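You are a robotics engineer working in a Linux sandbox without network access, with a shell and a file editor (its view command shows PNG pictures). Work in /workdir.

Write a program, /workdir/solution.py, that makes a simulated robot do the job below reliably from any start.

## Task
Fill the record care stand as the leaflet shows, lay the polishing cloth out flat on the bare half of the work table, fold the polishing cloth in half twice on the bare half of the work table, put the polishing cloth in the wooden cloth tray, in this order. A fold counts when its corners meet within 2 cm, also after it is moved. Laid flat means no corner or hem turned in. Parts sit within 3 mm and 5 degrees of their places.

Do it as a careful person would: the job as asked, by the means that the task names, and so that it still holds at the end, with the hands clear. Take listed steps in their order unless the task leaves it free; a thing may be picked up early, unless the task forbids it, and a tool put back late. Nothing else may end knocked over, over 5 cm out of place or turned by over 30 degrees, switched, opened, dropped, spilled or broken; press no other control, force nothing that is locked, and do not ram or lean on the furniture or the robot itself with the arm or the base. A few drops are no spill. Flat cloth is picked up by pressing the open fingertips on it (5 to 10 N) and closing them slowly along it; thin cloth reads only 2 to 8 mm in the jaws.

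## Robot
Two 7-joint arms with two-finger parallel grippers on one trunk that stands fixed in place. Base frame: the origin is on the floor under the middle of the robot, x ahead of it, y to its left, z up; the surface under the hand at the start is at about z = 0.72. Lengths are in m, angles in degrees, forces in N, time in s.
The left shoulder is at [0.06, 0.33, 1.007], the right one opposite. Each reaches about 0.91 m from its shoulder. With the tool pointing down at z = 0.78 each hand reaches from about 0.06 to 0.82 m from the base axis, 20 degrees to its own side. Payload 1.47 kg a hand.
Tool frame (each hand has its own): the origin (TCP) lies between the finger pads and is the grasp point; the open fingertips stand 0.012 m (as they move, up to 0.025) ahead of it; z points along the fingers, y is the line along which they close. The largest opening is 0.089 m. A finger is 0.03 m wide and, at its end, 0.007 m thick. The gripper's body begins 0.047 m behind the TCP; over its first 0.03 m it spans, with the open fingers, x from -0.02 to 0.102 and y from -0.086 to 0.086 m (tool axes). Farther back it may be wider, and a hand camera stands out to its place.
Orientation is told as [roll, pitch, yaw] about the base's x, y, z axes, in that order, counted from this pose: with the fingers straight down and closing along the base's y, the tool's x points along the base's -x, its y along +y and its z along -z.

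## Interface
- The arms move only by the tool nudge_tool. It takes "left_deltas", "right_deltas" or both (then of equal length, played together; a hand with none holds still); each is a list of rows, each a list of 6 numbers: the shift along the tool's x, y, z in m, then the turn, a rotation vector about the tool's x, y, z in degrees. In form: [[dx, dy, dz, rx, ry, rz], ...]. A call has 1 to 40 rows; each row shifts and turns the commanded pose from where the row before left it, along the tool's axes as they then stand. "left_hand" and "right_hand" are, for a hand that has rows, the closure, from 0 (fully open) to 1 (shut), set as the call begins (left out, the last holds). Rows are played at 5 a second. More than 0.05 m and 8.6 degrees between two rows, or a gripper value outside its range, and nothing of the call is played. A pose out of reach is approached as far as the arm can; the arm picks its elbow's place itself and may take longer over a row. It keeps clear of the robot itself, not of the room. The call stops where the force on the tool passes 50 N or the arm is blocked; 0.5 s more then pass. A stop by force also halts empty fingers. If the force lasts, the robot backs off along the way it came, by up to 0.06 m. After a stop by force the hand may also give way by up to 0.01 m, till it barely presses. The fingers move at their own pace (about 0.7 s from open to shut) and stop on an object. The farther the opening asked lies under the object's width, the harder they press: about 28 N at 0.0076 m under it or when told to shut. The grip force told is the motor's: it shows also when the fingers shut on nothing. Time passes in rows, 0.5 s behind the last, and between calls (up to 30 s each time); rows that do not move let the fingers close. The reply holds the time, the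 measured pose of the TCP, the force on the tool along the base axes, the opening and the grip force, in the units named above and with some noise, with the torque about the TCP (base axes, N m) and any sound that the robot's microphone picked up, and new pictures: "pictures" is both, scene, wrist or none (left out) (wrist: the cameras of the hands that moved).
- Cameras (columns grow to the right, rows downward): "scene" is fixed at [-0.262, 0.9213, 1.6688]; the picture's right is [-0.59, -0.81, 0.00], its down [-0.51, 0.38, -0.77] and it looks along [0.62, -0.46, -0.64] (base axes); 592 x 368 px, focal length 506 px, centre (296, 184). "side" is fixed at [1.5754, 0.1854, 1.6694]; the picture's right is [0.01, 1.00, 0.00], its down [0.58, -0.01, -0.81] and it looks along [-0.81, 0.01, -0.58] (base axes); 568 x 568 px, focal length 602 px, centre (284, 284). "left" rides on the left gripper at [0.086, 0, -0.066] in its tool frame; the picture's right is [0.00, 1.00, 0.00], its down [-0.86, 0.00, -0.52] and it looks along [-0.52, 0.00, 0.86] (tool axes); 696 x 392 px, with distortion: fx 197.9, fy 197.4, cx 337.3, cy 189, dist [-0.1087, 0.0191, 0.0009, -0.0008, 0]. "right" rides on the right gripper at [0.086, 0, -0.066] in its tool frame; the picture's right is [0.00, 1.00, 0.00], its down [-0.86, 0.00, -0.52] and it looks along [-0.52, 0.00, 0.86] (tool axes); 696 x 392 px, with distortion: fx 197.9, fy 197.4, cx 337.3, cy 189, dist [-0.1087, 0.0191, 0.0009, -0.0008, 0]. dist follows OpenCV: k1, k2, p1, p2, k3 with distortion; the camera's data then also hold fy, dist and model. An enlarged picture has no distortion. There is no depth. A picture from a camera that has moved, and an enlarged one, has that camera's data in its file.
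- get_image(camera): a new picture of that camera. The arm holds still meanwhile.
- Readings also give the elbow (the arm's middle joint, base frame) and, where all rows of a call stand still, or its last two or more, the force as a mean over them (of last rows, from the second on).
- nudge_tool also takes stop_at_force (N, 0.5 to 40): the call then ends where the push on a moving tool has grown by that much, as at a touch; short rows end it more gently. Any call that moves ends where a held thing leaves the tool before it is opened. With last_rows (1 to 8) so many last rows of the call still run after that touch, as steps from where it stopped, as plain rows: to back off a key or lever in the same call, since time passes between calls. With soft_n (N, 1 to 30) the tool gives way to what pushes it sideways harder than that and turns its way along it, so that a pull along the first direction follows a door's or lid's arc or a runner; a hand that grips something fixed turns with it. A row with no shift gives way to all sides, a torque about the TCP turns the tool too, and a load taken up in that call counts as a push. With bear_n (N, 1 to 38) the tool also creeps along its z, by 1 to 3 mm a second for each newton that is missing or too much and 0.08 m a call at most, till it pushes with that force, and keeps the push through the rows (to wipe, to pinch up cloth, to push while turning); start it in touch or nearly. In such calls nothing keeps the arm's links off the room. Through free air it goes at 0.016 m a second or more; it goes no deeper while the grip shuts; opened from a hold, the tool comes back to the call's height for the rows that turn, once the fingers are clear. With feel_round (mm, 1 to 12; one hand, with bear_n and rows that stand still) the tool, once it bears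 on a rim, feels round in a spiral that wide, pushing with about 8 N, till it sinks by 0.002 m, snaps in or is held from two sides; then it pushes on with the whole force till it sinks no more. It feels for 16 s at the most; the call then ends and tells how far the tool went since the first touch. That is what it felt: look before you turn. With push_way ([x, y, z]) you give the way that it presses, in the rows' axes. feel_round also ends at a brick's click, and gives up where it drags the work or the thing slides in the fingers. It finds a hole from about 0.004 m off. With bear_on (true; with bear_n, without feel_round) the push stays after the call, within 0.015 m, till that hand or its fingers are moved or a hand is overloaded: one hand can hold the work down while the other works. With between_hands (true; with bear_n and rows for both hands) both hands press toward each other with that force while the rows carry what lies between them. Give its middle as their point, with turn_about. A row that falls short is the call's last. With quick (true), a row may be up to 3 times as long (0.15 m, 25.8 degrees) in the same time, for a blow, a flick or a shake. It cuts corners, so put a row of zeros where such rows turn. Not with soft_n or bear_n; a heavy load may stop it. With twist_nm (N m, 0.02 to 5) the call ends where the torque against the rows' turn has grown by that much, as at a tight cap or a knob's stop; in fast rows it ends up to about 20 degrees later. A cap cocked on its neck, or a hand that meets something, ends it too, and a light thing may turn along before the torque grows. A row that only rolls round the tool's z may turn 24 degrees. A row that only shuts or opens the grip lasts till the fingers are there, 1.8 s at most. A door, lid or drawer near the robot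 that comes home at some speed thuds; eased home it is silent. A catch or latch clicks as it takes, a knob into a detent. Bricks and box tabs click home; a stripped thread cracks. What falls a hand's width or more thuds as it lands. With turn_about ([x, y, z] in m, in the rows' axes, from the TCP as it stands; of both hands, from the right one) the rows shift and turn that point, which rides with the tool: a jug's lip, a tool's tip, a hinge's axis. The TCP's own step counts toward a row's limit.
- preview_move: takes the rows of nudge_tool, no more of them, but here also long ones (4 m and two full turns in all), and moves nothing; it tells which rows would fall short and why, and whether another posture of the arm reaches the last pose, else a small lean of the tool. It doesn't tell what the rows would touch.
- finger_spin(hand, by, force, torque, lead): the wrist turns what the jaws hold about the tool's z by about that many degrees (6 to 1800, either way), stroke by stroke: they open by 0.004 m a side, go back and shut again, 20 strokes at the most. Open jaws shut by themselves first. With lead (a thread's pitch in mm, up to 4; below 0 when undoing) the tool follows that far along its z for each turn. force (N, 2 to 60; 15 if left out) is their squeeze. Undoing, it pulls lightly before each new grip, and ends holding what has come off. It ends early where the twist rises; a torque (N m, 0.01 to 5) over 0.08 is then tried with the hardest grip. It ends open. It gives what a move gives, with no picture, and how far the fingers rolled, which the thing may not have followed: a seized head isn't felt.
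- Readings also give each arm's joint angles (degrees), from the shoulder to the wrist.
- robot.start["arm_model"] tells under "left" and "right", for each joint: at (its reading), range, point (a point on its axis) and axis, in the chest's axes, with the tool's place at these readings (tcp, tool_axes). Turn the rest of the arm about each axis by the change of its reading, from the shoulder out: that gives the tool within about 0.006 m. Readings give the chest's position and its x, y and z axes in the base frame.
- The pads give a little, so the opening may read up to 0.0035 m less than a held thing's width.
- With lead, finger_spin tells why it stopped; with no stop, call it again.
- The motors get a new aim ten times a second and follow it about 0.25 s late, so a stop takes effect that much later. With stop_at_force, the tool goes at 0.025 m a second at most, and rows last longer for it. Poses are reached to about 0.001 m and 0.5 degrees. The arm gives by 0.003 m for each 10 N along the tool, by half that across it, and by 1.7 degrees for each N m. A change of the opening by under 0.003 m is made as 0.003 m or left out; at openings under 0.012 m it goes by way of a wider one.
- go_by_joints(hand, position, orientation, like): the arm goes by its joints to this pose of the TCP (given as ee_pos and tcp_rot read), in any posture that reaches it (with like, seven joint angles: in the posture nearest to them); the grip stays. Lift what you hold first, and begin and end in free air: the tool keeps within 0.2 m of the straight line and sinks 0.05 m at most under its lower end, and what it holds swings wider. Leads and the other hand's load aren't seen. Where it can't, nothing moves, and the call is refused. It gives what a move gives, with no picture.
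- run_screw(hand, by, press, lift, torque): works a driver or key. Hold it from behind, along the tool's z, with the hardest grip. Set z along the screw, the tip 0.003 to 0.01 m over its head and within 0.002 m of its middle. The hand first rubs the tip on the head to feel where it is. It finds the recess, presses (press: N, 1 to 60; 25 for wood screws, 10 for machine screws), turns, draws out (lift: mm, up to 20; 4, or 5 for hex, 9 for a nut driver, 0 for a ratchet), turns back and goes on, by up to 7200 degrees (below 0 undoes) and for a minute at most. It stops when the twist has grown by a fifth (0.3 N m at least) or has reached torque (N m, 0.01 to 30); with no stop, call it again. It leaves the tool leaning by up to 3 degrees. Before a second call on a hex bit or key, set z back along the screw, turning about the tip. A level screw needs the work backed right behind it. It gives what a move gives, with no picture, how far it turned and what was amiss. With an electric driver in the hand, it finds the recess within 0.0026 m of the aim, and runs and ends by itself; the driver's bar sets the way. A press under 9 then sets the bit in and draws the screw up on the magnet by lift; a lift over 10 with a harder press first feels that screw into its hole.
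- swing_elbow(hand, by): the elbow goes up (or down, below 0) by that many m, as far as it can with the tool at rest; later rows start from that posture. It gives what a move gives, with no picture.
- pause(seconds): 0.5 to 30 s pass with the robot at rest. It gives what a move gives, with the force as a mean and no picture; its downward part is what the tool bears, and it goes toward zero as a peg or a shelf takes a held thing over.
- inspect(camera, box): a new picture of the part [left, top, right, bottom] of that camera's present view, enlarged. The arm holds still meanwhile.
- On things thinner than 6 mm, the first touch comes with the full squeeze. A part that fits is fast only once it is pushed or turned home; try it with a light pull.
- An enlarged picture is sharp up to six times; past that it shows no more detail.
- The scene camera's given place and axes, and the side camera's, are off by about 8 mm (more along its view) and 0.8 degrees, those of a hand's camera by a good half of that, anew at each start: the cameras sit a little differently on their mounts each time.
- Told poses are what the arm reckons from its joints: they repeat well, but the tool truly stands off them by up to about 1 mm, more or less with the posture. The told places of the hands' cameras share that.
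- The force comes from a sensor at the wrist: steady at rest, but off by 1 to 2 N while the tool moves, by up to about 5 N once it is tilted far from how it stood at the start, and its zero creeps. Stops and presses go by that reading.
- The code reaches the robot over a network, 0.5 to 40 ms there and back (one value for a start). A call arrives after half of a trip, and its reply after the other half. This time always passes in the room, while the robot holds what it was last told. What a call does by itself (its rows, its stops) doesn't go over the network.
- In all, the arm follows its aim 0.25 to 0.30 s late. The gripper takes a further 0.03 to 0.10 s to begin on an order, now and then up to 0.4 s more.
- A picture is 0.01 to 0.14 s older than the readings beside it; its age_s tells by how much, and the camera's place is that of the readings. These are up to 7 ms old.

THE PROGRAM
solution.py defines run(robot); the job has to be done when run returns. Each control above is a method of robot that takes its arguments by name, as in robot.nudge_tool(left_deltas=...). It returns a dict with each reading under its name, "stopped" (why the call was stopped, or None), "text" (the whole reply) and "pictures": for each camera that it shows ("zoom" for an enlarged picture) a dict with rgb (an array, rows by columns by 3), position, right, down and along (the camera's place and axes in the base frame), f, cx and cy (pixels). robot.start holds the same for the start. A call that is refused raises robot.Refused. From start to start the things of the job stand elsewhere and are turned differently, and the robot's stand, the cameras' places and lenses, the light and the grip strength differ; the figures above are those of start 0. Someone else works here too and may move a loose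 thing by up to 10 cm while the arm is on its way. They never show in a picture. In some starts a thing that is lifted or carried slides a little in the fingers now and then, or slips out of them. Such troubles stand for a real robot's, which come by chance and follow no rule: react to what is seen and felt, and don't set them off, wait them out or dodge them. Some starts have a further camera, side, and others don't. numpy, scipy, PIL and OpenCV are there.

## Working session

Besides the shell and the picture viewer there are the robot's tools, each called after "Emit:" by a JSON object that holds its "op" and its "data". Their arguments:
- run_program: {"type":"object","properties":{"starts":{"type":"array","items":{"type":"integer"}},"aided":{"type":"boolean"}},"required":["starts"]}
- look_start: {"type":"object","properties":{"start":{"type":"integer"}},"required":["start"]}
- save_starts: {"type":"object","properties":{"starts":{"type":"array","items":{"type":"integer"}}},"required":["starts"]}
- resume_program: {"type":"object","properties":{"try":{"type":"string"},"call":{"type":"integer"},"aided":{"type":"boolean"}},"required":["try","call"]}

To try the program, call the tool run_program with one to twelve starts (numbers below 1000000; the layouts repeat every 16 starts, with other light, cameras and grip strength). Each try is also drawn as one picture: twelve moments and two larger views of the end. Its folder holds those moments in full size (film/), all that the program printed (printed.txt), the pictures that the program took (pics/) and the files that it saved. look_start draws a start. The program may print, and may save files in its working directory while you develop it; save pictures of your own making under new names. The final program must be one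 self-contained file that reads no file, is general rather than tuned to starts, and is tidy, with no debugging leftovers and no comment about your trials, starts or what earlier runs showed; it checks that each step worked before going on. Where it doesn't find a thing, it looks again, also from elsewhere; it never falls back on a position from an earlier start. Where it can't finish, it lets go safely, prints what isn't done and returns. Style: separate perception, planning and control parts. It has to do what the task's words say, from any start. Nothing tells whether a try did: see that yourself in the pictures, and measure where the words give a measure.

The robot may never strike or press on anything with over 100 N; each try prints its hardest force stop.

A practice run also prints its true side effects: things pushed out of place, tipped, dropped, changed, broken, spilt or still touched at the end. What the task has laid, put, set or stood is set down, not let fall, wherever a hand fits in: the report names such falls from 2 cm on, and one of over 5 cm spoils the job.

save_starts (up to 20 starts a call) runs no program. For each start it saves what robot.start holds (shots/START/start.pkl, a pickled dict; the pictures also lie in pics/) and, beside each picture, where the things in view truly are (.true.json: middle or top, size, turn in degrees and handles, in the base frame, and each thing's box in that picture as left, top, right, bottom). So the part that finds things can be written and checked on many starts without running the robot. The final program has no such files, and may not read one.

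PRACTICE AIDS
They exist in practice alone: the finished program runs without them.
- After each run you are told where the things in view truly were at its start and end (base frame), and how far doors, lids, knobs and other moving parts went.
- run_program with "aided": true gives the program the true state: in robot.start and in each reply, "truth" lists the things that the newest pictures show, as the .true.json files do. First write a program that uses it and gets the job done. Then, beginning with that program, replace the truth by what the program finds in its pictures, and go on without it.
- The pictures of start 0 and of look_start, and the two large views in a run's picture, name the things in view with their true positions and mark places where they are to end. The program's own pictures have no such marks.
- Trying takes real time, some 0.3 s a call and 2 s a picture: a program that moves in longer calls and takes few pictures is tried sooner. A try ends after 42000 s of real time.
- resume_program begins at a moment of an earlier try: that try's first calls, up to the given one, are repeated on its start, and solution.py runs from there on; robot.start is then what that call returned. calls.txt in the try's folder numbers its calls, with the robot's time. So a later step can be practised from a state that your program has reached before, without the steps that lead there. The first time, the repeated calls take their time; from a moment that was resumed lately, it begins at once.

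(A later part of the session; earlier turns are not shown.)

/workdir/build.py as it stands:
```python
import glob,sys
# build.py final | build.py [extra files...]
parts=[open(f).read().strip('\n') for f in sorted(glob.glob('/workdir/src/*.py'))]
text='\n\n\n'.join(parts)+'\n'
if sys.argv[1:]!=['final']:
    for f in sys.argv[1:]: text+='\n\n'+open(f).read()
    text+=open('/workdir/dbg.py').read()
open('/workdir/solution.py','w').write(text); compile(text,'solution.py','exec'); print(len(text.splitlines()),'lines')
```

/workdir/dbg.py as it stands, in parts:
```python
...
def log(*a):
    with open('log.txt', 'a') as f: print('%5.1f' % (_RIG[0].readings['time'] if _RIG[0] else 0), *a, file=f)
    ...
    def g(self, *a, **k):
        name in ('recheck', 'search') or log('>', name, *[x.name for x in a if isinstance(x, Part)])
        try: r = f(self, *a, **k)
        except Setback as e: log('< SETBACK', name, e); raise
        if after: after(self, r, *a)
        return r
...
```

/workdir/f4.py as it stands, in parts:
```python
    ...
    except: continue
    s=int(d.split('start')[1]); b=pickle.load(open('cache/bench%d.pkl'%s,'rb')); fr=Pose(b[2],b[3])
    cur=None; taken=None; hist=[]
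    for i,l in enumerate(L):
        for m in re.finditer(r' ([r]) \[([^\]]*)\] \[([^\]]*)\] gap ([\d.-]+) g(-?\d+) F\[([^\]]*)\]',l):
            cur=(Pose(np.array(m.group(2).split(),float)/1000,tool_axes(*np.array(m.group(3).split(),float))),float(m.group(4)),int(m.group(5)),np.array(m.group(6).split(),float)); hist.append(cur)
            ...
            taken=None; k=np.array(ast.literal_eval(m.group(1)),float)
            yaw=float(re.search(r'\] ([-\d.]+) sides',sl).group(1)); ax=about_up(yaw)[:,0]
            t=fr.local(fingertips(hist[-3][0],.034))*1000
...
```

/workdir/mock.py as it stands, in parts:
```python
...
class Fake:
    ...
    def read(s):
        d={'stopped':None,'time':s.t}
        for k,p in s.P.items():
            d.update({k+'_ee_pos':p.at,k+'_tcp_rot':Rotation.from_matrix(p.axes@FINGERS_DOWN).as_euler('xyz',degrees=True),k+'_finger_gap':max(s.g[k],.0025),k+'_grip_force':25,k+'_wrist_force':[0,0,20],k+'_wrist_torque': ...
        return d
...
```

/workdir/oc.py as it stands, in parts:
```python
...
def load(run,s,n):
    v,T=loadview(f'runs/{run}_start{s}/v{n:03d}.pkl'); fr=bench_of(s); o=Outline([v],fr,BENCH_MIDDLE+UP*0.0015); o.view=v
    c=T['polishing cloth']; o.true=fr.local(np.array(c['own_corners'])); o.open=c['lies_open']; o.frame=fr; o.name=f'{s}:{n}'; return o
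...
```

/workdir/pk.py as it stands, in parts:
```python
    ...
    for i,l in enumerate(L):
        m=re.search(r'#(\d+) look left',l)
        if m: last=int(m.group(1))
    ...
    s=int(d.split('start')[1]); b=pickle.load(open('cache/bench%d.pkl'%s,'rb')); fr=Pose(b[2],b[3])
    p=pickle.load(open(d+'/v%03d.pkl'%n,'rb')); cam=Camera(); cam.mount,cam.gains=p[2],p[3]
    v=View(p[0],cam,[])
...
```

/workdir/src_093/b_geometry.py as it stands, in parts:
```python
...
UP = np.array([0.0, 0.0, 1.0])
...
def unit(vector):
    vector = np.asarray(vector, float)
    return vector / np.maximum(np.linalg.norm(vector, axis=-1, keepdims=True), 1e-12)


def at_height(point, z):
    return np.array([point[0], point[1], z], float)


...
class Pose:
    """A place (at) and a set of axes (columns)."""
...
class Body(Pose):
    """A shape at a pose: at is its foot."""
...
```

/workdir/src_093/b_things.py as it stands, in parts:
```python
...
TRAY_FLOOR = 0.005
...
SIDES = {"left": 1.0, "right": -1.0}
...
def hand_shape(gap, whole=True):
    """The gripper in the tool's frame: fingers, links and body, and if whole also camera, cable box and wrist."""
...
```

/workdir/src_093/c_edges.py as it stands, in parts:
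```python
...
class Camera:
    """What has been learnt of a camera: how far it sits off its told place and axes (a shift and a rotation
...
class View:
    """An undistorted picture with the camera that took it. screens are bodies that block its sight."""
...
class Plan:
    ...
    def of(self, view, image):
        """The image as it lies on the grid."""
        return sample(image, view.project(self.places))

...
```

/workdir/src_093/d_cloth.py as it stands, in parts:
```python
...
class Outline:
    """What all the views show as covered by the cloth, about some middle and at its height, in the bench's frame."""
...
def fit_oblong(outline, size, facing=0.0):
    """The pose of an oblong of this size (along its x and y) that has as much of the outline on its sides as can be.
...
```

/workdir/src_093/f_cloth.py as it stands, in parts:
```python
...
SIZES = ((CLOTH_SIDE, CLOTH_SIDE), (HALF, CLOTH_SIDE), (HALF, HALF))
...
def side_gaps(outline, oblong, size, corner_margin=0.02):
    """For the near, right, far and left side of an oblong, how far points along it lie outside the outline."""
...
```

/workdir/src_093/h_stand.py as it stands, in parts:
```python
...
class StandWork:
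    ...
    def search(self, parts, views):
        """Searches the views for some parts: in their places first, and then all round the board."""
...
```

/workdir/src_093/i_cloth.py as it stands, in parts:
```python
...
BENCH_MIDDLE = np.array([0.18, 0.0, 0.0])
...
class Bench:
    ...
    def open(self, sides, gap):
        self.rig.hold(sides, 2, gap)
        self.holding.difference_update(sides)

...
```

```bash
cd /workdir && cat > f5.py <<'E'
import glob,re,sys,numpy as np,ast,pickle
from lib import *
np.set_printoptions(precision=0,suppress=True,linewidth=200)
def shear(p):
    o=[np.argmin(p[:,0]-p[:,1]),np.argmax(p[:,0]+p[:,1]),np.argmin(p[:,0]+p[:,1]),np.argmax(p[:,0]-p[:,1])]
    nl,fl,nr,fr_=p[o][:,:2]; u=(nl-nr+fl-fr_); u/=np.linalg.norm(u); return o,((nl+nr-fl-fr_)/2)@u,np.degrees(np.arctan2(-u[0],u[1]))
for d in sorted(sum([glob.glob('runs/'+p+'*') for p in sys.argv[1:]],[])):
    try: L=open(d+'/log.txt').read().split('\n')
    except: continue
    out=[]; order=None
    for i,l in enumerate(L):
        m=re.search(r'> (lift_by|swing|smooth|turn|wipe|fold_first|shift|straighten)',l)
        if m: out.append(m.group(1)[:6])
        if '> fold_first' in l: order=shear(k)[0]; out.append('ord%s'%''.join(map(str,order)))
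        if 'SEEN' in l and 'TRUE' in L[i+1]:
            m=re.search(r'TRUE (\[\[.*\]\]) open ([\d.]+)',L[i+1]); k=np.array(ast.literal_eval(m.group(1)),float)
            if 'f0' in l and float(m.group(2))>.93: out.append('[%.1f yaw %.1f]'%shear(k)[1:])
            if 'f1' in l and order:
                q=k[order]; ax=unit(at_height(q[0]+q[1]-q[2]-q[3],0)); out.append('<%.0f %.0f e%s>'%((q[0]-q[1])@ax,(q[2]-q[3])@ax,l.split('excess')[-1].strip()))
    if order: print(d[5:],' '.join(out))
E
python f5.py 085 086 087 090 093
```

```text
085_start1 [-1.1 yaw -1.1] smooth [-1.0 yaw -0.1] fold_f ord0132 <5 2 e[3.1 3.7]> shift <5 3 e[0.8 2.9]> <2 7 e[ -2.  -32.1]>
085_start13 [-11.6 yaw -3.9] smooth [-12.1 yaw -2.7] fold_f ord1203 <-4 -9 e[2.5 2.9]> shift <-4 -6 e[ 2.2 -2.8]> shift
085_start25 [-23.6 yaw -1.4] smooth [-6.5 yaw -0.5] fold_f ord1203 <-7 -6 e[1.8 2.8]> shift <-6 -6 e[0.7 1.8]> shift
085_start27 [4.9 yaw -1.1] fold_f ord0132 <5 4 e[1.9 3. ]> shift <5 5 e[1.3 3.4]>
085_start32 [-0.4 yaw -3.2] fold_f ord1203 <-0 -4 e[2.8 1.7]> shift <-1 -3 e[1.2 1.9]> shift
086_start32 [-9.0 yaw -0.4] fold_f ord1203 <-8 -7 e[3.3 2.9]> shift <-8 -6 e[1.6 2.6]> shift
086_start7 [1.1 yaw 2.2] smooth [-6.0 yaw -1.2] fold_f ord1203 <-5 -6 e[3.3 3. ]> shift <-4 -5 e[2.  0.4]> shift
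087_start18 [4.1 yaw 4.2] smooth [-2.5 yaw -0.0] fold_f ord3021 <-7 -3 e[2.7 2.8]> shift <-7 -2 e[1.5 0.6]> <-12 -3 e[  1.1 -18.9]>
087_start29 [-11.0 yaw -0.1] smooth [-5.5 yaw -0.7] fold_f ord1203 <-7 -5 e[3.2 4.1]> shift <-7 -5 e[2.5 3.3]> <-9 -5 e[  1.2 -23.4]>
087_start32 [-1.5 yaw -0.0] fold_f ord1203 <-2 -5 e[2.8 2.5]> shift <-2 -3 e[0.6 1.5]> <-5 3 e[  2.2 -22.8]> [-5.5 yaw -0.3] fold_f ord1203 <-5 -7 e[1.8 3.3]> shift <-5 -6 e[  -2.  -156.6]>
090_start1 [-17.1 yaw -1.2] smooth [-7.1 yaw -1.9] fold_f ord1203 <-9 -9 e[3.4 3.9]> shift <-8 -9 e[0.5 2.4]> <-7 -6 e[  1.4 -24.5]>
090_start18 [-17.5 yaw -1.0] smooth [-8.1 yaw -2.8] fold_f ord3201 <-9 -2 e[3.3 3.1]> shift <-9 -2 e[1.7 2.1]> <-17 -1 e[  1.  -25.9]>
090_start25 [-7.0 yaw -0.7] fold_f ord1203 <-6 -4 e[2.1 2.9]> shift <-5 -4 e[-0.6  0.2]> <-6 -1 e[ -0.2 -25.5]>
090_start27 [-12.5 yaw -1.0] smooth [-5.1 yaw -2.1] fold_f ord1203 <-3 -3 e[2.5 4.2]> shift <-3 -2 e[1.3 2.7]> <-8 -1 e[  1.5 -26. ]>
090_start29 [-1.1 yaw 3.2] smooth [-6.5 yaw -0.5] fold_f ord1023 <-5 -1 e[3.3 5.2]> shift <-5 0 e[2.2 2.8]> shift
090_start3 [5.8 yaw 1.4] smooth [-4.0 yaw -0.5] fold_f ord1203 <-4 -5 e[2.  2.9]> shift <-4 -5 e[-0.1 -6.4]> smooth
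090_start30 [-9.5 yaw -0.3] smooth [-3.5 yaw -1.6] fold_f ord1203 <-5 -2 e[2.3 2.9]> shift <-5 -1 e[1.9 2.8]> shift
090_start4 [-6.1 yaw 2.5] smooth [-5.5 yaw 0.5] fold_f ord1023 <-6 -5 e[3. 3.]> shift <-6 -5 e[2.3 0.9]> <-8 -3 e[  1.5 -25. ]>
090_start7 [-7.6 yaw -0.6] fold_f ord1203 <-3 -3 e[2.2 1.5]> shift <-2 -2 e[1.1 1. ]> <-10 0 e[  0.7 -18.8]>
090_start8 [-11.0 yaw 0.1] smooth [-6.1 yaw -1.0] fold_f ord1203 <-5 -8 e[3.1 3. ]> shift <-6 -8 e[1.1 2.4]> <-5 -7 e[ -0.5 -29.7]> [-2.7 yaw -8.5] [2.1 yaw -9.1] smooth [10.8 yaw -1.9]
093_start13 lift_b [-8.9 yaw 0.5] smooth [-5.6 yaw -0.9] fold_f ord1203 <-3 -5 e[3.2 1.1]> shift <-3 -4 e[ 1.  -1.6]> shift
093_start18 lift_b [-4.6 yaw 1.6] smooth [-5.0 yaw -0.7] fold_f ord1203 <-4 -3 e[3.3 3. ]> shift <-3 -3 e[0.1 1.4]> shift
093_start25 lift_b [-23.5 yaw -1.5] smooth [-21.5 yaw -2.3] wipe [-19.5 yaw -2.2] swing [8.0 yaw -2.0] fold_f ord0132 <4 4 e[2.6 5.3]> shift <4 5 e[ 1.8 -6.4]> straig <4 4 e[-1.   6.4]> shift <3 5 e[ 2.  -2.2]> shift
093_start29 lift_b [-5.0 yaw -0.3] fold_f ord3201 <-8 -8 e[-2.1  3.3]> shift <-8 -8 e[-3.9  0. ]> shift
093_start3 lift_b [1.0 yaw 0.3] fold_f ord3201 <-0 -1 e[1.9 1.2]> shift <-1 -1 e[ 2.7 -3.3]> shift
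093_start30 lift_b swing [0.9 yaw -2.5] fold_f ord0132 <1 -2 e[1.4 1.3]> shift <1 -1 e[ 0.7 -0.7]> shift
093_start32 lift_b [-11.0 yaw -0.1] smooth [-5.5 yaw -0.6] fold_f ord1203 <-11 -8 e[3.1 4.2]> shift <-9 -8 e[1.6 2.9]> shift
093_start4 lift_b [-33.4 yaw -2.6] swing [8.2 yaw -2.6] fold_f ord0132 <6 11 e[1.7 5.4]> shift <6 11 e[0.7 4.2]> shift
093_start5 lift_b [-8.1 yaw -0.5] fold_f ord1203 <-9 -3 e[2.5 3. ]> shift <-9 -3 e[ 0.8 -0.3]> shift
093_start6 lift_b [1.0 yaw 0.3] swing [3.2 yaw -7.2] fold_f ord0132 <4 3 e[ 3.3 -1.2]> shift <2 3 e[ 1.9 -9. ]> straig <3 4 e[-1.2  4.6]> shift <2 4 e[ 1.5 -0. ]> shift
093_start8 lift_b [-10.5 yaw -0.7] fold_f ord1203 <-4 -7 e[1.8 2.1]> shift <-4 -7 e[0.2 0.3]> shift <-3 -7 e[-0.3 -0. ]>
```

```bash
cd /workdir && cat > f6.py <<'E'
import glob,re,sys,numpy as np,ast,pickle
np.set_printoptions(precision=0,suppress=True,linewidth=200)
R=[]
for d in sorted(sum([glob.glob('runs/'+p+'*') for p in sys.argv[1:]],[])):
    try: L=open(d+'/log.txt').read().split('\n')
    except: continue
    prev=''
    for i,l in enumerate(L):
        if '> fold_first' in l:
            R.append((np.linalg.norm(k[0]-k[2])-np.linalg.norm(k[1]-k[3]),d[5:],prev,round(np.linalg.norm(k[0]-k[2])),round(np.linalg.norm(k[1]-k[3])),np.linalg.norm(k-np.roll(k,1,0),axis=1),m.group(2),m.group(3)))
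        mm=re.search(r'> (lift_by|swing|smooth|turn|wipe)',l)
        if mm: prev=mm.group(1)
        if 'SEEN' in l and 'TRUE' in L[i+1]:
            m=re.search(r'TRUE (\[\[.*\]\]) open ([\d.]+) top (\d+)',L[i+1]); k=np.array(ast.literal_eval(m.group(1)),float)
for r in sorted(R,key=lambda r:r[0]): print('%.1f'%r[0],*r[1:])
E
python f6.py 085 086 087 090 093
```

```text
-1.4 093_start3 lift_by 442 443 [315. 315. 308. 314.] 1.0 6
-1.3 085_start1 smooth 438 440 [310. 314. 311. 307.] 0.99 11
0.5 085_start32  438 437 [305. 315. 311. 306.] 1.0 13
1.2 093_start30 swing 437 436 [313. 309. 302. 311.] 0.99 10
2.2 087_start32  438 436 [305. 314. 313. 305.] 0.98 11
3.5 087_start18 smooth 448 445 [319. 316. 317. 311.] 1.0 13
4.4 093_start6 swing 443 438 [309. 313. 311. 313.] 1.0 6
5.0 090_start30 smooth 446 441 [315. 311. 314. 315.] 1.0 8
5.7 090_start3 smooth 448 443 [317. 314. 316. 313.] 0.99 7
6.8 085_start27  441 434 [309. 313. 303. 313.] 0.99 14
7.0 093_start29 lift_by 441 434 [312. 310. 301. 315.] 0.99 12
7.1 093_start18 smooth 446 439 [315. 312. 313. 312.] 0.99 7
7.1 090_start27 smooth 449 441 [315. 312. 316. 315.] 1.0 9
7.7 090_start4 smooth 446 438 [312. 313. 310. 314.] 0.99 7
7.8 093_start32 smooth 448 441 [317. 312. 314. 314.] 1.0 6
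7.8 087_start29 smooth 449 441 [316. 311. 316. 316.] 1.0 9
7.8 087_start32  443 435 [309. 314. 314. 304.] 0.99 10
7.8 093_start13 smooth 438 430 [310. 305. 312. 300.] 0.98 15
8.5 086_start7 smooth 449 441 [316. 314. 315. 313.] 1.0 9
8.6 090_start8 smooth 447 438 [315. 312. 314. 311.] 1.0 8
9.1 090_start29 smooth 444 435 [311. 311. 309. 312.] 0.98 7
9.2 085_start25 smooth 446 437 [313. 312. 312. 312.] 0.99 8
9.8 090_start25  445 436 [312. 313. 314. 307.] 1.0 12
9.9 090_start1 smooth 448 439 [313. 311. 316. 314.] 1.0 8
10.5 090_start7  444 434 [310. 313. 316. 302.] 0.99 16
11.2 093_start5 lift_by 444 433 [316. 308. 311. 305.] 1.0 10
11.2 093_start25 swing 448 437 [313. 314. 311. 314.] 1.0 9
11.3 090_start18 smooth 448 437 [307. 315. 317. 312.] 1.0 12
11.5 093_start4 swing 446 435 [310. 316. 305. 314.] 1.0 10
12.7 086_start32  445 432 [309. 313. 313. 305.] 1.0 11
14.9 093_start8 lift_by 444 429 [305. 312. 313. 305.] 1.0 13
17.1 085_start13 smooth 447 430 [308. 314. 315. 304.] 1.0 10
```

```bash
cd /workdir && cat lib.py | head -30; cat > sd.py <<'E'
import glob,cv2,numpy as np,sys,re,ast,pickle
from lib import *
def states(pats,tag):
    for d in sorted(sum([glob.glob('runs/'+p+'*') for p in pats],[])):
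        try: L=open(d+'/log.txt').read().split('\n')
        except: continue
        s=int(d.split('start')[1]); b=pickle.load(open('cache/bench%d.pkl'%s,'rb')); fr=Pose(b[2],b[3]); last=None
        for i,l in enumerate(L):
            m=re.search(r'#(\d+) look left',l)
            if m: last=int(m.group(1))
            if tag in l and 'TRUE' in L[i+1]:
                try: p=pickle.load(open(d+'/v%03d.pkl'%last,'rb'))
                except: continue
                cam=Camera(); cam.mount,cam.gains=p[2],p[3]
                hands=[Body(hand_shape(p[4][h][2],h!='left'),p[4][h][0],p[4][h][1]) for h in SIDES]
                m=re.search(r'TRUE (\[\[.*\]\]) open ([\d.]+) top (\d+).*MEET (\d+)',L[i+1])
                if not m: continue
                c=np.array(re.search(r'\[([^\]]*)\]',l).group(1).split(),float)/1000
                yaw=float(re.search(r'\] ([-\d.]+) sides',l).group(1))
                yield dict(name='%s:%d'%(d[5:].replace('_start',':'),last),view=View(p[0],cam,hands),fr=fr,k=np.array(ast.literal_eval(m.group(1)),float),open=float(m.group(2)),top=int(m.group(3)),meet=int(m.group(4)),c=c,yaw=yaw,line=l,next=L[i+2:i+4])
E
cat > sd2.py <<'E'
from sd import *
R=[]
for s in states(['083','084','085','086','087','090','093'],'SEEN f2'):
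    if s['meet']>70: continue
    intray=s['c'][1]<-.25
    mid=np.array([*s['c'],0.0065+(TRAY_FLOOR if intray else 0)])
    o=Outline([s['view']],s['fr'],mid)
    lum=np.log(o.plan.of(s['view'],s['view'].rgb[...,:2].mean(-1))+4)
    out=[]
    for m in (0.012,0.02):
      ins=o.gaps<-m
      for a,b in ((1.3,4),(2,6)):
        w=(o.gaps<-0.005).astype(np.float32)
        G=lambda sg:cv2.GaussianBlur(lum.astype(np.float32)*w,(0,0),sg)/np.maximum(cv2.GaussianBlur(w,(0,0),sg),1e-3)
        bp=np.abs(G(a)-G(b)); out.append(np.percentile(bp[ins],98)*1000)
    R.append((s['meet'],s['top'],s['name'],np.round(out).astype(int)))
for r in sorted(R,key=lambda r:r[3][1]): print(*r)
E
python build.py >/dev/null; python sd2.py
```

```text
import glob,pickle,json,time,sys,os
for _f in sorted(glob.glob('/workdir/src/*.py')): exec(compile(open(_f).read(),_f,'exec'))
np.set_printoptions(precision=2,suppress=True,linewidth=170)
def draw(view,bs,k=1.0):
    im=cv2.resize(view.rgb[...,::-1].astype(np.uint8),None,fx=k,fy=k,interpolation=cv2.INTER_CUBIC)
    for b in bs:
        m=EdgeMatches(view,b,[o for o in bs if o is not b],0.001)
        for u,w in zip(view.project(b.world(m.points)),m.weights): cv2.circle(im,tuple(int(x) for x in np.round((u+.5)*k-.5)),1 if k>1 else 0,(0,255,0) if w>.3 else (255,0,255),-1)
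    return im
def undist(p):
    if 'dist' not in p: return p
    K=np.array([[p['f'],0,p['cx']-.5],[0,p['fy'],p['cy']-.5],[0,0,1]]); K2=K.copy(); K2[0,0]=K2[1,1]=p['f']*.88
    q=dict(p); q['rgb']=cv2.undistort(p['rgb'],K,np.array(p['dist']),None,K2); q['f']=K2[0,0]; return q
def loadview(f):
    z,name,mount,gains,hands,T=pickle.load(open(f,'rb')); c=Camera(); c.mount=mount; c.gains=gains
    scr=[Body(hand_shape(g,s!=name),a,R) for s,(a,R,g) in hands.items()]
    v=View(z,c,scr); v.hands=hands; return v,T
def truebody(shape,t): return Body(shape,[*t['centre'][:2],t['foot_top_z'][0]],about_up(t['yaw']+90))
def sheet(ims,cols,out='v/a.png'):
    h=max(i.shape[0] for i in ims);w=max(i.shape[1] for i in ims); M=np.zeros((h*((len(ims)+cols-1)//cols),w*cols,3),np.uint8)
    for k,i in enumerate(ims): M[k//cols*h:k//cols*h+i.shape[0],k%cols*w:k%cols*w+i.shape[1]]=i
    cv2.imwrite(out,M)
def planview(f,c,half=0.19,step=0.0006,z=0.722,k=1.0,mount=None,corners=True):
    v,T=loadview(f)
    if mount is not None: v.camera.mount=np.array(mount)
    im,pl=plan_image(v,v.rgb,c,half,step,z); im=im[::-1,::-1,::-1].copy()
    if k!=1: m=cv2.GaussianBlur(im,(0,0),40); im=m+(cv2.GaussianBlur(im,(0,0),1.5)-m)*k
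    im=np.clip(im,0,255).astype(np.uint8)
    if corners and 'polishing cloth' in T:
        for i,p in enumerate(T['polishing cloth']['own_corners']):
11 18 083:32:206 [15 11 14 11]
11 11 083:32:179 [15 12 15 12]
11 11 083:32:189 [15 12 15 12]
13 13 085:32:198 [15 12 15 12]
14 19 085:32:223 [14 12 14 11]
10 20 086:32:177 [14 12 14 11]
16 15 090:30:203 [16 12 15 12]
11 18 090:30:219 [15 12 15 12]
14 16 093:3:351 [14 12 14 12]
8 19 093:5:190 [16 12 15 11]
11 11 084:29:36 [16 13 16 12]
13 13 085:32:207 [15 13 14 13]
20 18 086:32:152 [16 13 15 12]
17 16 090:29:199 [16 13 16 13]
15 21 090:29:215 [16 13 16 14]
20 18 090:30:178 [16 13 16 12]
16 15 090:30:194 [16 13 16 12]
17 16 093:3:335 [15 13 15 13]
13 16 093:3:360 [14 13 14 12]
6 20 093:3:376 [14 13 14 13]
7 13 093:30:295 [16 13 16 14]
7 15 093:30:311 [16 13 16 13]
6 19 093:30:336 [15 13 16 13]
14 15 093:5:174 [16 13 15 12]
13 13 085:13:204 [18 14 18 14]
19 17 085:25:178 [16 14 16 14]
18 18 086:32:161 [15 14 14 12]
21 16 090:29:174 [16 14 16 14]
17 15 090:29:190 [16 14 16 13]
15 16 093:18:273 [16 14 15 13]
15 16 093:18:282 [16 14 16 12]
7 14 093:30:320 [16 14 16 14]
18 16 093:5:149 [16 14 16 13]
14 15 093:5:165 [17 14 16 13]
4 14 093:6:331 [16 14 16 15]
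5 21 093:6:347 [16 14 16 14]
14 13 085:13:213 [17 15 17 14]
19 17 085:25:169 [16 15 16 13]
21 19 093:13:276 [19 16 18 15]
18 17 093:13:292 [19 16 18 16]
9 20 093:18:298 [17 16 17 15]
13 20 093:29:314 [17 16 17 15]
19 18 093:32:169 [16 16 15 16]
4 11 093:6:306 [17 16 17 17]
4 15 093:6:322 [17 16 17 17]
11 19 085:25:194 [17 17 17 17]
16 16 093:13:301 [18 17 18 16]
17 21 093:13:317 [19 17 18 16]
20 19 093:18:257 [17 17 16 14]
13 19 085:13:229 [20 18 20 18]
13 20 093:29:323 [18 18 17 16]
34 23 086:7:189 [17 19 17 19]
16 18 093:29:298 [17 19 18 21]
11 25 093:29:339 [19 19 19 20]
21 27 085:27:238 [21 20 17 16]
21 27 085:27:252 [21 21 17 16]
33 22 093:32:188 [22 21 17 16]
26 24 083:30:148 [20 23 18 20]
18 28 086:7:205 [19 25 19 25]
43 22 093:8:264 [26 25 20 23]
23 28 083:3:153 [20 27 15 19]
34 35 086:7:180 [20 27 18 25]
27 28 093:4:328 [44 43 32 34]
33 36 093:25:418 [40 48 34 44]
26 27 093:4:319 [46 50 33 41]
33 36 093:25:399 [45 54 41 51]
33 21 093:32:197 [54 55 19 23]
23 32 093:4:344 [58 61 46 50]
21 19 093:4:303 [72 66 42 53]
62 25 093:8:280 [55 67 46 59]
32 36 093:25:427 [155 173 120 128]
39 40 093:25:443 [189 217 204 241]
```

```bash
cd /workdir && sed -i 's/for m in (0.012,0.02):/for m in (0.012,0.008):/; s/((1.3,4),(2,6))/((2,6),(3,7),(3.5,10))/; s/key=lambda r:r\[3\]\[1\]/key=lambda r:r[3][2]/' sd2.py && python sd2.py | awk 'NR<6 || NR>36'; python pk.py 1.3 6 086_start7 085_start27 083_start3 083_start30 >/dev/null
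```

```text
11 11 083:32:179 [12  8 10 12  9 10]
11 18 083:32:206 [11  8 10 11  8 10]
11 11 084:29:36 [13  9 11 13  9 11]
13 13 085:32:198 [12  9 11 12  9 11]
14 19 085:32:223 [12  9 11 12  9 11]
4 14 093:6:331 [14 12 16 14 12 16]
19 17 085:25:169 [15 12 17 15 12 17]
15 16 093:18:282 [14 12 17 14 12 19]
9 20 093:18:298 [16 13 17 16 14 18]
21 19 093:13:276 [16 13 18 16 14 19]
4 15 093:6:322 [16 14 18 16 14 18]
19 17 085:25:178 [14 13 19 14 13 19]
18 18 086:32:161 [14 12 19 14 13 19]
17 21 093:13:317 [17 14 19 18 15 20]
19 18 093:32:169 [16 14 19 17 15 20]
13 19 085:13:229 [18 15 20 18 15 20]
11 19 085:25:194 [17 15 20 18 15 22]
13 20 093:29:323 [18 16 22 20 18 26]
33 22 093:32:188 [21 17 22 23 18 23]
16 16 093:13:301 [17 15 23 18 16 24]
21 27 085:27:238 [20 19 26 25 23 36]
21 27 085:27:252 [21 18 26 25 22 34]
20 19 093:18:257 [17 17 26 18 17 25]
16 18 093:29:298 [19 19 26 20 19 27]
11 25 093:29:339 [19 18 26 20 19 28]
43 22 093:8:264 [25 20 26 28 21 27]
34 23 086:7:189 [19 18 27 20 20 29]
26 24 083:30:148 [23 20 28 26 24 32]
34 35 086:7:180 [27 27 38 27 27 37]
18 28 086:7:205 [25 25 39 25 26 41]
23 28 083:3:153 [27 25 41 36 35 54]
33 21 093:32:197 [55 42 45 67 54 66]
27 28 093:4:328 [43 36 45 52 43 53]
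33 36 093:25:418 [48 43 59 48 43 59]
26 27 093:4:319 [50 45 59 61 52 65]
23 32 093:4:344 [61 49 59 64 51 64]
62 25 093:8:280 [67 57 64 71 60 66]
33 36 093:25:399 [54 49 66 54 49 66]
21 19 093:4:303 [66 54 72 77 58 72]
32 36 093:25:427 [173 143 171 191 151 163]
39 40 093:25:443 [217 182 236 214 176 224]
```

View /workdir/v/a.png

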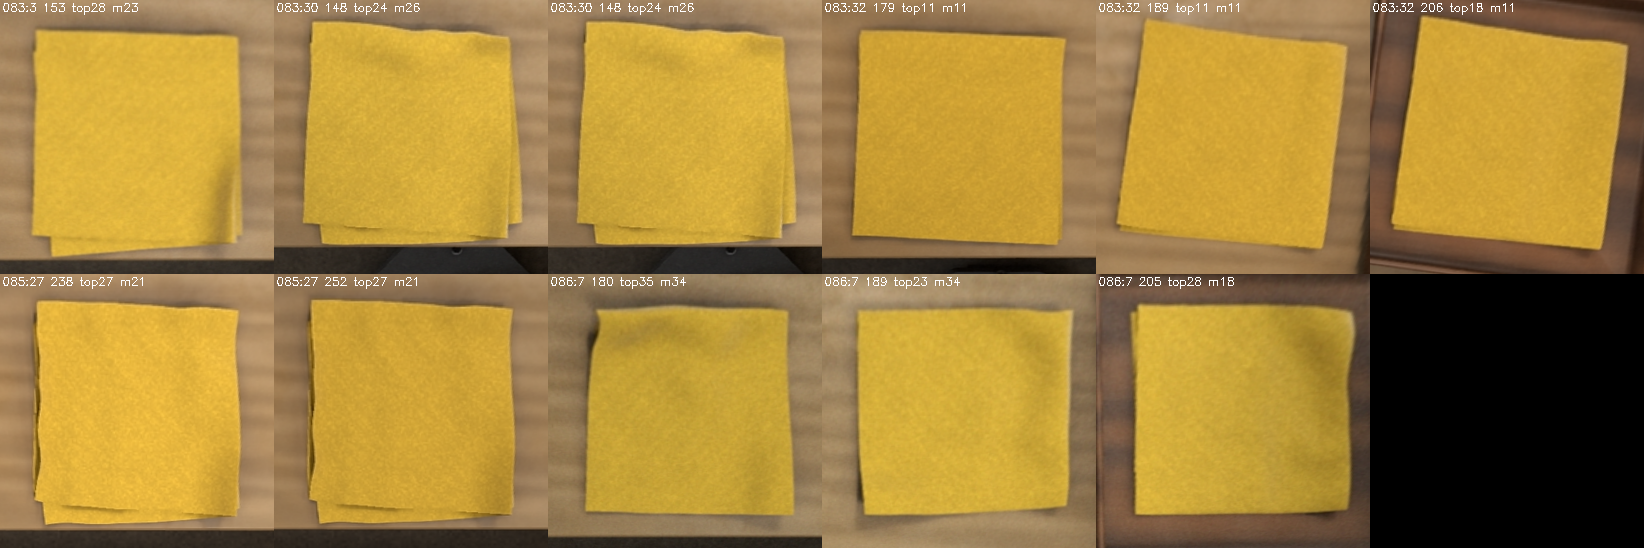

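```bash
cd /workdir && cat > sd3.py <<'E'
from sd import *
R=[]
def shear(p):
    o=[np.argmin(p[:,0]-p[:,1]),np.argmax(p[:,0]+p[:,1]),np.argmin(p[:,0]+p[:,1]),np.argmax(p[:,0]-p[:,1])]
    nl,fl,nr,fr_=p[o][:,:2]; u=(nl-nr+fl-fr_); u/=np.linalg.norm(u); return o,((nl+nr-fl-fr_)/2)@u
pend=None
for s in states(['085','086','087','090','093'],'SEEN f'):
    if pend and 'SEEN f1' in s['line']:
        q=s['k'][pend[-1]]; ax=unit(at_height(q[0]+q[1]-q[2]-q[3],0)); R.append((*pend[:-1],((q[0]-q[1])@ax+(q[2]-q[3])@ax)/2,''.join(map(str,pend[-1]))))
    pend=None
    if not any('fold_first' in l for l in s['next']): continue
    o=Outline([s['view']],s['fr'],BENCH_MIDDLE+UP*0.0015); sq=fit_oblong(o,SIZES[0]); g=side_gaps(o,sq,SIZES[0])
    sl=np.polyfit(np.linspace(0.02/0.315,1-0.02/0.315,40),g.T,1)[0]*1000
    order,sh=shear(s['k'])
    pend=(s['name'],sl.round(1),(sl[0]-sl[1]+sl[2]-sl[3])/2,sh,order)
for r in sorted(R,key=lambda r:r[2]): print(r[0],r[1],'seen %.1f flat %.1f strip %.1f'%r[2:5],r[5])
a=np.array([r[2:5] for r in R]); print(np.corrcoef(a.T),np.polyfit(a[:,0],a[:,2],1))
E
python sd3.py
```

```text
090:1:116 [-4.1 -0.2 -4.4  8. ] seen -8.1 flat -7.1 strip -9.0 1203
093:18:194 [-5.5  2.2 -3.3  4.9] seen -8.0 flat -5.0 strip -3.5 1203
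086:32:94 [-1.4  3.7 -5.1  4.2] seen -7.2 flat -9.0 strip -7.5 1203
093:30:234 [ 1.2  8.8 -6.3 -0.2] seen -6.8 flat 0.9 strip -0.5 0132
090:4:110 [-1.7 -0.  -6.2  5.2] seen -6.6 flat -5.5 strip -5.5 1023
090:7:97 [-1.1  4.4 -5.4  1.6] seen -6.2 flat -7.6 strip -3.0 1203
093:8:179 [-1.4  3.2 -3.3  2.6] seen -5.3 flat -10.5 strip -5.5 1203
093:29:238 [-2.1  4.8 -2.5 -0.3] seen -4.6 flat -5.0 strip -8.0 3201
087:18:178 [-4.5 -0.9 -0.5  4.7] seen -4.4 flat -2.5 strip -5.0 3021
090:27:112 [-4.4  0.1  0.1  4.4] seen -4.4 flat -5.1 strip -3.0 1203
093:32:111 [-3.2 -0.9 -1.3  5.1] seen -4.4 flat -5.5 strip -9.5 1203
090:8:114 [-2.3  0.  -3.   3.1] seen -4.2 flat -6.1 strip -6.5 1203
090:25:94 [-3.   2.4 -1.4  1.6] seen -4.2 flat -7.0 strip -5.0 1203
085:25:111 [-1.5 -2.4 -4.5  4.4] seen -4.0 flat -6.5 strip -6.5 1203
090:29:116 [-3.1 -1.2 -1.3  4.5] seen -3.9 flat -6.5 strip -3.0 1023
093:6:229 [-1.   1.1 -2.9  2.5] seen -3.7 flat 3.2 strip 3.5 0132
086:7:120 [-2.   0.8 -2.6  1.8] seen -3.6 flat -6.0 strip -5.5 1203
087:29:110 [-2.  -1.9 -1.2  4.7] seen -3.0 flat -5.5 strip -6.0 1203
087:32:191 [ 1.2  6.3 -1.2 -0.9] seen -2.7 flat -5.5 strip -6.0 1203
090:18:175 [-1.1 -0.7  1.1  5.5] seen -2.4 flat -8.1 strip -5.5 3201
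090:30:118 [-1.  -2.3 -0.9  4. ] seen -1.8 flat -3.5 strip -3.5 1203
090:3:140 [-1.1  0.9 -0.7 -0.6] seen -1.1 flat -4.0 strip -4.5 1203
085:13:141 [ 0.8 -0.9 -3.   0.9] seen -1.1 flat -12.1 strip -6.5 1203
093:3:277 [ 2.5  3.8 -3.  -3. ] seen -0.6 flat 1.0 strip -0.5 3201
093:13:216 [ 1.5 -3.5 -0.3  3.7] seen 0.5 flat -5.6 strip -4.0 1203
093:5:88 [-0.1  1.5 -0.2 -3.2] seen 0.7 flat -8.1 strip -6.0 1203
085:32:139 [ 3.   2.3 -4.4 -6.5] seen 1.4 flat -0.4 strip -2.0 1203
087:32:94 [ 4.   5.9  0.3 -7.3] seen 2.9 flat -1.5 strip -3.5 1203
093:25:322 [ 2.9  1.   0.7 -7.3] seen 5.0 flat 8.0 strip 4.0 0132
085:1:232 [ 6.3 -7.4 -0.5  0.3] seen 6.5 flat -1.0 strip 3.5 0132
093:4:240 [  6.4  -0.1   0.1 -10.3] seen 8.4 flat 8.2 strip 8.5 0132
085:27:179 [ 6.6 -1.6  4.3 -8.6] seen 10.6 flat 4.9 strip 4.5 0132
[[1.   0.64 0.71]
 [0.64 1.   0.86]
 [0.71 0.86 1.  ]] [ 0.65 -2.11]
```

```bash
cd /workdir && cat > mv.py <<'E'
import glob,pickle,numpy as np,sys,re
for d in sorted(sum([glob.glob('runs/'+p+'*') for p in sys.argv[1:]],[])):
    fs=sorted(glob.glob(d+'/v*.pkl')); prev={}; out=[]
    for f in fs:
        try: T=pickle.load(open(f,'rb'))[5]
        except: continue
        for n,t in T.items():
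            c=np.array(t.get('centre') or t.get('top'))
            if n in prev and np.linalg.norm(c[:2]-prev[n][:2])>0.008 and 'polishing' not in n:
                if not (c[2]-prev[n][2]>0.002 or abs(prev[n][2]-first[n][2])>0.002): out.append('%s@%s %.0f'%(n,f[-7:-4],1000*np.linalg.norm(c[:2]-prev[n][:2])))
            if not prev: first={}
            first.setdefault(n,c); prev[n]=c
    if out: print(d[5:],out)
E
python mv.py 013 014 082 083 085 086 087 090 093; grep -h "has been moved" runs/0[89]*/log.txt | head
```

```text
013_start1 ['blue lead plug@018 70', 'blue lead plug@037 70']
013_start11 ['blue lead plug@018 70', 'blue lead plug@037 70', 'record weight@039 62']
013_start13 ['blue lead plug@018 70', 'blue lead plug@038 70', 'bubble level@076 69']
013_start2 ['blue lead plug@018 70', 'blue lead plug@037 70']
013_start4 ['blue lead plug@018 70', 'blue lead plug@037 70']
013_start6 ['blue lead plug@018 70', 'blue lead plug@040 70']
013_start7 ['blue lead plug@018 70', 'blue lead plug@044 70']
013_start8 ['blue lead plug@018 70', 'blue lead plug@037 70']
082_start18 ['blue lead plug@018 70', 'blue lead plug@039 70']
082_start19 ['blue lead plug@018 70', 'blue lead plug@040 70', 'pin badge@139 96', 'pin badge@174 96', 'pin badge@209 96', 'pin badge@242 96', 'pin badge@278 96', 'pin badge@351 96', 'pin badge@409 96', 'pin badge@445 96', 'pin badge@482 96', 'pin badge@517 96', 'pin badge@554 96', 'pin badge@589 96']
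082_start25 ['blue lead plug@018 70', 'blue lead plug@037 70']
082_start27 ['blue lead plug@018 70', 'blue lead plug@038 70']
082_start29 ['blue lead plug@018 70', 'blue lead plug@037 70', 'velvet record brush@072 53']
082_start30 ['blue lead plug@018 70', 'blue lead plug@039 70']
082_start32 ['blue lead plug@018 70', 'blue lead plug@040 70', 'pin badge@135 96', 'pin badge@171 96', 'pin badge@208 96', 'pin badge@240 96', 'pin badge@275 96', 'pin badge@333 96', 'pin badge@365 96', 'pin badge@430 96', 'pin badge@468 96', 'pin badge@504 96', 'pin badge@539 96']
082_start33 ['blue lead plug@018 70', 'blue lead plug@037 70', 'single adaptor@051 60']
085_start3 ['pin badge@060 96', 'pin badge@084 50', 'pin badge@137 83']
086_start4 ['pin badge@063 96', 'pin badge@163 83']
087_start1 ['stylus fluid vial@162 1040']
087_start4 ['pin badge@056 96', 'pin badge@080 97', 'pin badge@112 50']
093_start1 ['blue lead plug@018 70', 'blue lead plug@040 70']
093_start13 ['blue lead plug@018 70', 'blue lead plug@037 70']
093_start18 ['blue lead plug@018 70', 'blue lead plug@040 70']
093_start25 ['blue lead plug@018 70', 'blue lead plug@040 70', 'bubble level@086 74']
093_start29 ['blue lead plug@018 70', 'blue lead plug@039 70']
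093_start3 ['blue lead plug@018 70', 'blue lead plug@039 70']
093_start30 ['blue lead plug@018 70', 'blue lead plug@038 70', 'record weight@040 53']
093_start4 ['blue lead plug@018 70', 'blue lead plug@038 70', 'velvet record brush@073 108']
093_start6 ['blue lead plug@018 70', 'blue lead plug@037 70', 'record weight@039 77', 'blue lead plug@050 70', 'blue lead plug@078 70']
093_start8 ['blue lead plug@018 70', 'blue lead plug@037 70']
```

```bash
cd /workdir && cat src/h_stand.py
```

```text
# ======================================================================================
# The job, step 1: filling the stand
# ======================================================================================

PARKED = ([0.40, 0.33, 1.05], 45)
RESTING = {"left": Pose([0.34, 0.58, 1.05], tool_axes(0, 0, 80)), "right": Pose([0.36, -0.36, 1.05], tool_axes(0, 0, -50))}
FIRST_LOOKS = (([0.34, 0.36, 1.13], 30), ([0.36, 0.55, 1.13], 15), ([0.36, 0.15, 1.13], 60), ([0.48, 0.40, 1.16], 90))
BOARD_LOOKS = (([-0.17, -0.13, 0.35], 30), ([-0.19, 0.14, 0.35], 20), ([0.0, 0.08, 0.34], 150), ([-0.03, -0.16, 0.33], 95))
IN_HAND_SPREAD = np.array([0.003, 0.003, 0.003, 0.05, 0.05, 0.02])


@dataclass
class Load:
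    """A part in the hand: its grasp, where it came from and its pose in the tool's frame. as_seen is that
    pose as a picture alone told it when the part was taken, and merit the evidence for it."""
    part: Part
    grasp: Grasp
    origin: Pose
    in_hand: Pose
    as_seen: Pose
    merit: float

    def tool_for(self, place):
        """The pose of the tool that has the part at a place."""
        return place.carrying(self.in_hand.inverse())


class StandWork:
    """Finds the board, the stand and the parts, and puts the parts in their places with the left hand."""

    side = "left"

    def __init__(self, rig):
        self.rig = rig
        self.board = self.stand = self.load = None
        self.loose = {}
        self.seated = set()

    # ---- what is where ----

    def other_parts(self, but=None):
        places = {**self.loose, **{part: self.seat(part) for part in self.seated}}
        return [body for part, body in places.items() if part is not but]

    def things(self, but=None):
        return [self.stand, *self.other_parts(but)]

    def obstacles(self, but=None):
        return [Body(LEAFLET, self.stand.at, self.stand.axes), *self.things(but)]

    def seat(self, part):
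        return Body(part.shape, self.stand.world([*part.seat, STAND_FLOOR]), self.stand.axes)

    def note(self, part, body):
        """Notes that a part was seen as body, or that its place isn't known (None)."""
        self.loose.pop(part, None)
        self.seated.discard(part)
        if body is None:
            return
        seat = self.seat(part)
        if apart(body.at, seat.at) < 0.003 and (part.is_round or abs(wrapped(body.yaw - seat.yaw, 180)) < 4):
            self.seated.add(part)
        else:
            self.loose[part] = body

    def floor_under(self, point):
        """The height of what is under a point: the stand's plate, the board or the table."""
        for body, level in ((self.stand, BOARD_Z + STAND_FLOOR), (self.board, BOARD_Z)):
            if body.distance(at_height(point, body.at[2] + 0.003)[None])[0] < 0:
                return level
        return TABLE_Z

    # ---- looking ----

    def look_at_board(self, offset, turn, half=0.16):
        """A view of the board from a camera place given in the board's frame."""
        middle, eye = at_height(self.board.at, BOARD_Z), self.board.world(offset)
        self.travel(look_pose(self.side, eye, middle, yaw_for(self.side, eye, turn)), WIDEST_GAP)
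        return self.rig.look(self.side, np.vstack([around(middle, half), around(self.board.world([0.085, 0.03, 0.11]), 0.06)]))

    def find_stand(self):
        """Finds the board, the stand and the parts, and with them how the hand's camera sits."""
        camera, enough = self.rig.cameras[self.side], 0.6 - 0.035 * len(self.seated)
        mount = camera.mount
        self.stand, self.loose, self.seated = None, {}, set()
        for eye, turn in FIRST_LOOKS:
            eye = np.array(eye)
            self.travel(look_pose(self.side, eye, np.array([0.6, eye[1], BOARD_Z]), yaw_for(self.side, eye, turn)), WIDEST_GAP)
            self.board = find_board(self.rig.look(self.side))
            if self.board is None:
                continue
            view = self.rig.look(self.side, around(at_height(self.board.at, BOARD_Z), 0.16))
            balance_colours(view, self.board)
            if sight_stand(view, self.board, 0.75 * enough) is None:
                continue
            views = [self.look_at_board(*look) for look in BOARD_LOOKS]
            found = settle_stand(views, self.board, enough)
            if found:
                self.board, self.stand = found
                self.search(PARTS, views)
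                return
            camera.mount = mount
        raise Unfinished("the record care stand wasn't found")

    def follow_stand(self, views):
        """Brings the stand's place up to date, with a new search if the views don't show it near the old one."""
        stand = locate(views, [self.stand], 0.004, self.other_parts(), 0.4)
        if stand is None:
            self.find_stand()
        else:
            self.stand = stand
        return stand is not None

    def search(self, parts, views):
        """Searches the views for some parts: in their places first, and then all round the board."""
        for part in parts:
            self.note(part, locate(views, [self.seat(part)], 0.002, self.things(part), 0.45))
        for part in parts:
            turns = [0] if part.is_round else range(-90, 90, 6)
            for level in (BOARD_Z, BOARD_Z + STAND_FLOOR, TABLE_Z):
                if part not in self.seated and part not in self.loose:
                    guesses = [Body(part.shape, at_height(self.board.at, level), about_up(self.stand.yaw + turn)) for turn in turns]
                    self.note(part, locate(views, guesses, 0.26, self.things(), 0.5, possible=lambda body: self.floor_under(body.at) == level))

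    def find_part(self, part):
        """Looks for a part from one side after another."""
        views = []
        for look in (*BOARD_LOOKS[::-1], ([-0.22, 0.0, 0.42], 25)):
            views.append(self.look_at_board(*look, half=0.22))
            if len(views) >= 2 and self.follow_stand(views[-2:]):
                self.search([part], views[-2:])
            if part in self.seated or part in self.loose:
                return
        raise Setback(f"the {part.name} isn't to be seen")

    def close_view(self, body):
        return self.rig.look(self.side, np.vstack([body.skin(0.02), body.skin(0.02) * 1.25 - body.middle * 0.25, around(body.at, 0.04)]))

    def recheck(self, part, body, reach):
        """Notes the part where a close look shows it near body, or else forgets it. Returns what was seen."""
        seen = locate([self.close_view(body)], [body], reach, self.things(part), 0.38)
        self.note(part, seen)
        return seen

    def seen_in_hand(self, view, body, others):
        """The held body's pose in the tool's frame as the view alone tells it, and the evidence for that."""
        body = fit(body, view, others, IN_HAND_SPREAD, (0.005, 0.004, 0.003, 0.002, 0.0015, 0.001, 0.001))
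        return self.rig.pose(self.side).relative(body), evidence(view, body, others)

    # ---- moving ----

    def travel(self, goal, gap=None):
        """Goes to goal over all that stands about; a load is carried low and slowly."""
        skin = hand_shape(max(self.rig.gap(self.side), gap or 0)).skin(0.015)
        obstacles = [TABLE]
        if self.stand is not None:
            obstacles += [self.board, *self.things(self.load and self.load.part)]
        if self.load:
            skin = np.vstack([skin, self.load.in_hand.world(self.load.part.shape.skin(0.008))])
        path = route(self.side, self.rig.pose(self.side), goal, skin, obstacles, 0.010 if self.load else 0.025)
        stopped = self.rig.move({self.side: path}, 0.12 if self.load else 0.2, None if gap is None else {self.side: gap})
        if stopped:
            raise Setback(stopped)

    def rise(self, height):
        self.rig.move({self.side: [self.rig.pose(self.side).shifted(UP * height)]}, 0.08)

    def is_holding(self):
        return self.load is not None and self.rig.gap(self.side) > 0.006 + max(self.load.grasp.width - 0.012, 0)

    # ---- handling a part ----

    def pick(self, part):
        """Takes a part, having made sure from close by that it is still there."""
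        for _ in range(3):
            body = self.loose[part]
            grasp = plan_grasp(self.side, part, body, self.seat(part), self.obstacles(part))
            if grasp is None:
                raise Setback(f"there is no room to take the {part.name}")
            rise = part.shape.height - grasp.pose.at[2] + 0.045
            self.travel(body.carrying(grasp.pose).shifted(UP * rise), grasp.opening)
            seen = self.recheck(part, body, 0.016)
            if seen is None:
                raise Setback(f"the {part.name} isn't where it was")
            if part in self.seated:
                raise Setback(f"the {part.name} sits in its place already")
            if apart(seen.at, body.at) < 0.005:
                break
        else:
            raise Setback(f"the {part.name} doesn't stay where it is seen")
        origin = Pose(seen.at, body.axes if part.is_round else seen.axes)
        goal = origin.carrying(grasp.pose)
        if self.rig.move({self.side: [goal.shifted(UP * (rise - 0.012)), goal]}, 0.05, stop_at_force=4):
            raise Setback(f"the fingers met something on the way to the {part.name}")
        self.rig.hold([self.side], 4, grasp.width - 0.012)
        if not -0.005 < self.rig.gap(self.side) - grasp.width < 0.003:
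            raise Setback(f"the {part.name} isn't between the fingers")
        view, others = self.close_view(seen), self.things(part)
        held = seen.put(origin)
        held = fit(held, view, others, LEVEL_SPREAD * [1, 1, 1, 1, 1, not part.is_round])
        in_hand = self.rig.pose(self.side).relative(held)
        self.load = Load(part, grasp, origin, in_hand, *self.seen_in_hand(view, held, others))
        self.note(part, None)

    def note_slide(self, view):
        """Brings the load's pose in the hand up to date if the view clearly shows that it has slid."""
        load, others = self.load, self.things()
        expected = self.seat(load.part).put(self.rig.pose(self.side).carrying(load.as_seen))
        unmoved = evidence(view, expected, others)
        seen, merit = self.seen_in_hand(view, expected, others)
        if unmoved < 0.6 * load.merit and merit > max(0.75 * load.merit, unmoved + 0.2):
            load.in_hand = seen.carrying(load.as_seen.relative(load.in_hand))
            load.as_seen = seen

    def aim(self):
        """Looks at the held part and at its place. Returns the tool's pose that has the part seated."""
        part = self.load.part
        held = self.seat(part).put(self.rig.pose(self.side).carrying(self.load.in_hand))
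        view = self.rig.look(self.side, np.vstack([held.skin(0.02), around(self.seat(part).at, 0.06)]))
        if not self.is_holding():
            raise Setback(f"the {part.name} has slipped out")
        self.note_slide(view)
        others = [held, *self.other_parts()]
        stand = fit(self.stand, view, others, searches=(0.003, 0.002, 0.0015, 0.001))
        if evidence(view, stand, others) < 0.35:
            raise Setback("the stand isn't where it was")
        self.stand = stand
        return self.load.tool_for(self.seat(part))

    def insert(self, goal):
        """Lowers the load into its place, feeling for it if it lands on the rim. Returns whether it is home."""
        def is_home():
            return self.rig.pose(self.side).at[2] < goal.at[2] + 0.0025

        above = goal.shifted(UP * (self.load.part.depth + 0.004))
        self.rig.move({self.side: [above]}, 0.04, rest=1)
        self.rig.settle(self.side, above)
        self.rig.move({self.side: [goal.shifted(UP * -0.003)]}, 0.012, rest=0, stop_at_force=3)
        if not is_home() and self.is_holding():
            down = [float(way) for way in -UP @ self.rig.pose(self.side).axes]
            self.rig.hold([self.side], 4, bear_n=6, feel_round=3, push_way=down)
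        return is_home()

    def let_go(self):
        load, self.load = self.load, None
        self.rig.hold([self.side], 3, max(load.grasp.release, self.rig.gap(self.side) + 0.006))
        self.rise(load.part.shape.height - load.grasp.pose.at[2] + 0.045)

    def put_in(self, part):
        self.pick(part)
        for _ in range(3):
            self.travel(self.load.tool_for(self.seat(part)).shifted(UP * (part.depth + 0.014)))
            if self.insert(self.aim()):
                self.let_go()
                self.recheck(part, self.seat(part), 0.002)
                return
        raise Setback(f"the {part.name} doesn't go into its place")

    def back_off(self):
        """After a setback: sets down what is held where it came from, and lifts the hand clear."""
        if self.is_holding():
            goal = self.load.tool_for(self.load.origin)
            try:
                self.travel(goal.shifted(UP * 0.02))
            except Setback:
                pass
        if self.is_holding():
            self.rig.move({self.side: [self.rig.pose(self.side).shifted(UP * -0.06)]}, 0.025, rest=0, stop_at_force=3)
            self.let_go()
        elif self.rig.pose(self.side).at[2] < 0.9:
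            self.rig.hold([self.side], 2, min(self.rig.gap(self.side) + 0.006, WIDEST_GAP))
            self.rise(0.06)
        self.load = None

    def fill(self):
        """Puts the parts in, in the leaflet's order, and checks at the end that they all sit."""
        self.rig.move({"right": [RESTING["right"]]})
        self.rig.take_posture(self.side, *PARKED)
        self.find_stand()
        for _ in range(3):
            for part in PARTS:
                self.see_to(part)
            views = [self.look_at_board(*look) for look in BOARD_LOOKS[::3]]
            if self.follow_stand(views):
                self.search(PARTS, views)
            if len(self.seated) == len(PARTS):
                return
        raise Unfinished("not all parts stay in their places in the stand")

    def see_to(self, part):
        trouble = f"the {part.name} doesn't sit in its place"
        for _ in range(7):
            try:
                if part not in self.seated and part not in self.loose:
                    self.find_part(part)
                if part in self.seated:
                    return
                self.put_in(part)
            except Setback as setback:
                trouble = str(setback)
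                self.back_off()
                self.note(part, None)
        raise Unfinished(trouble)
```

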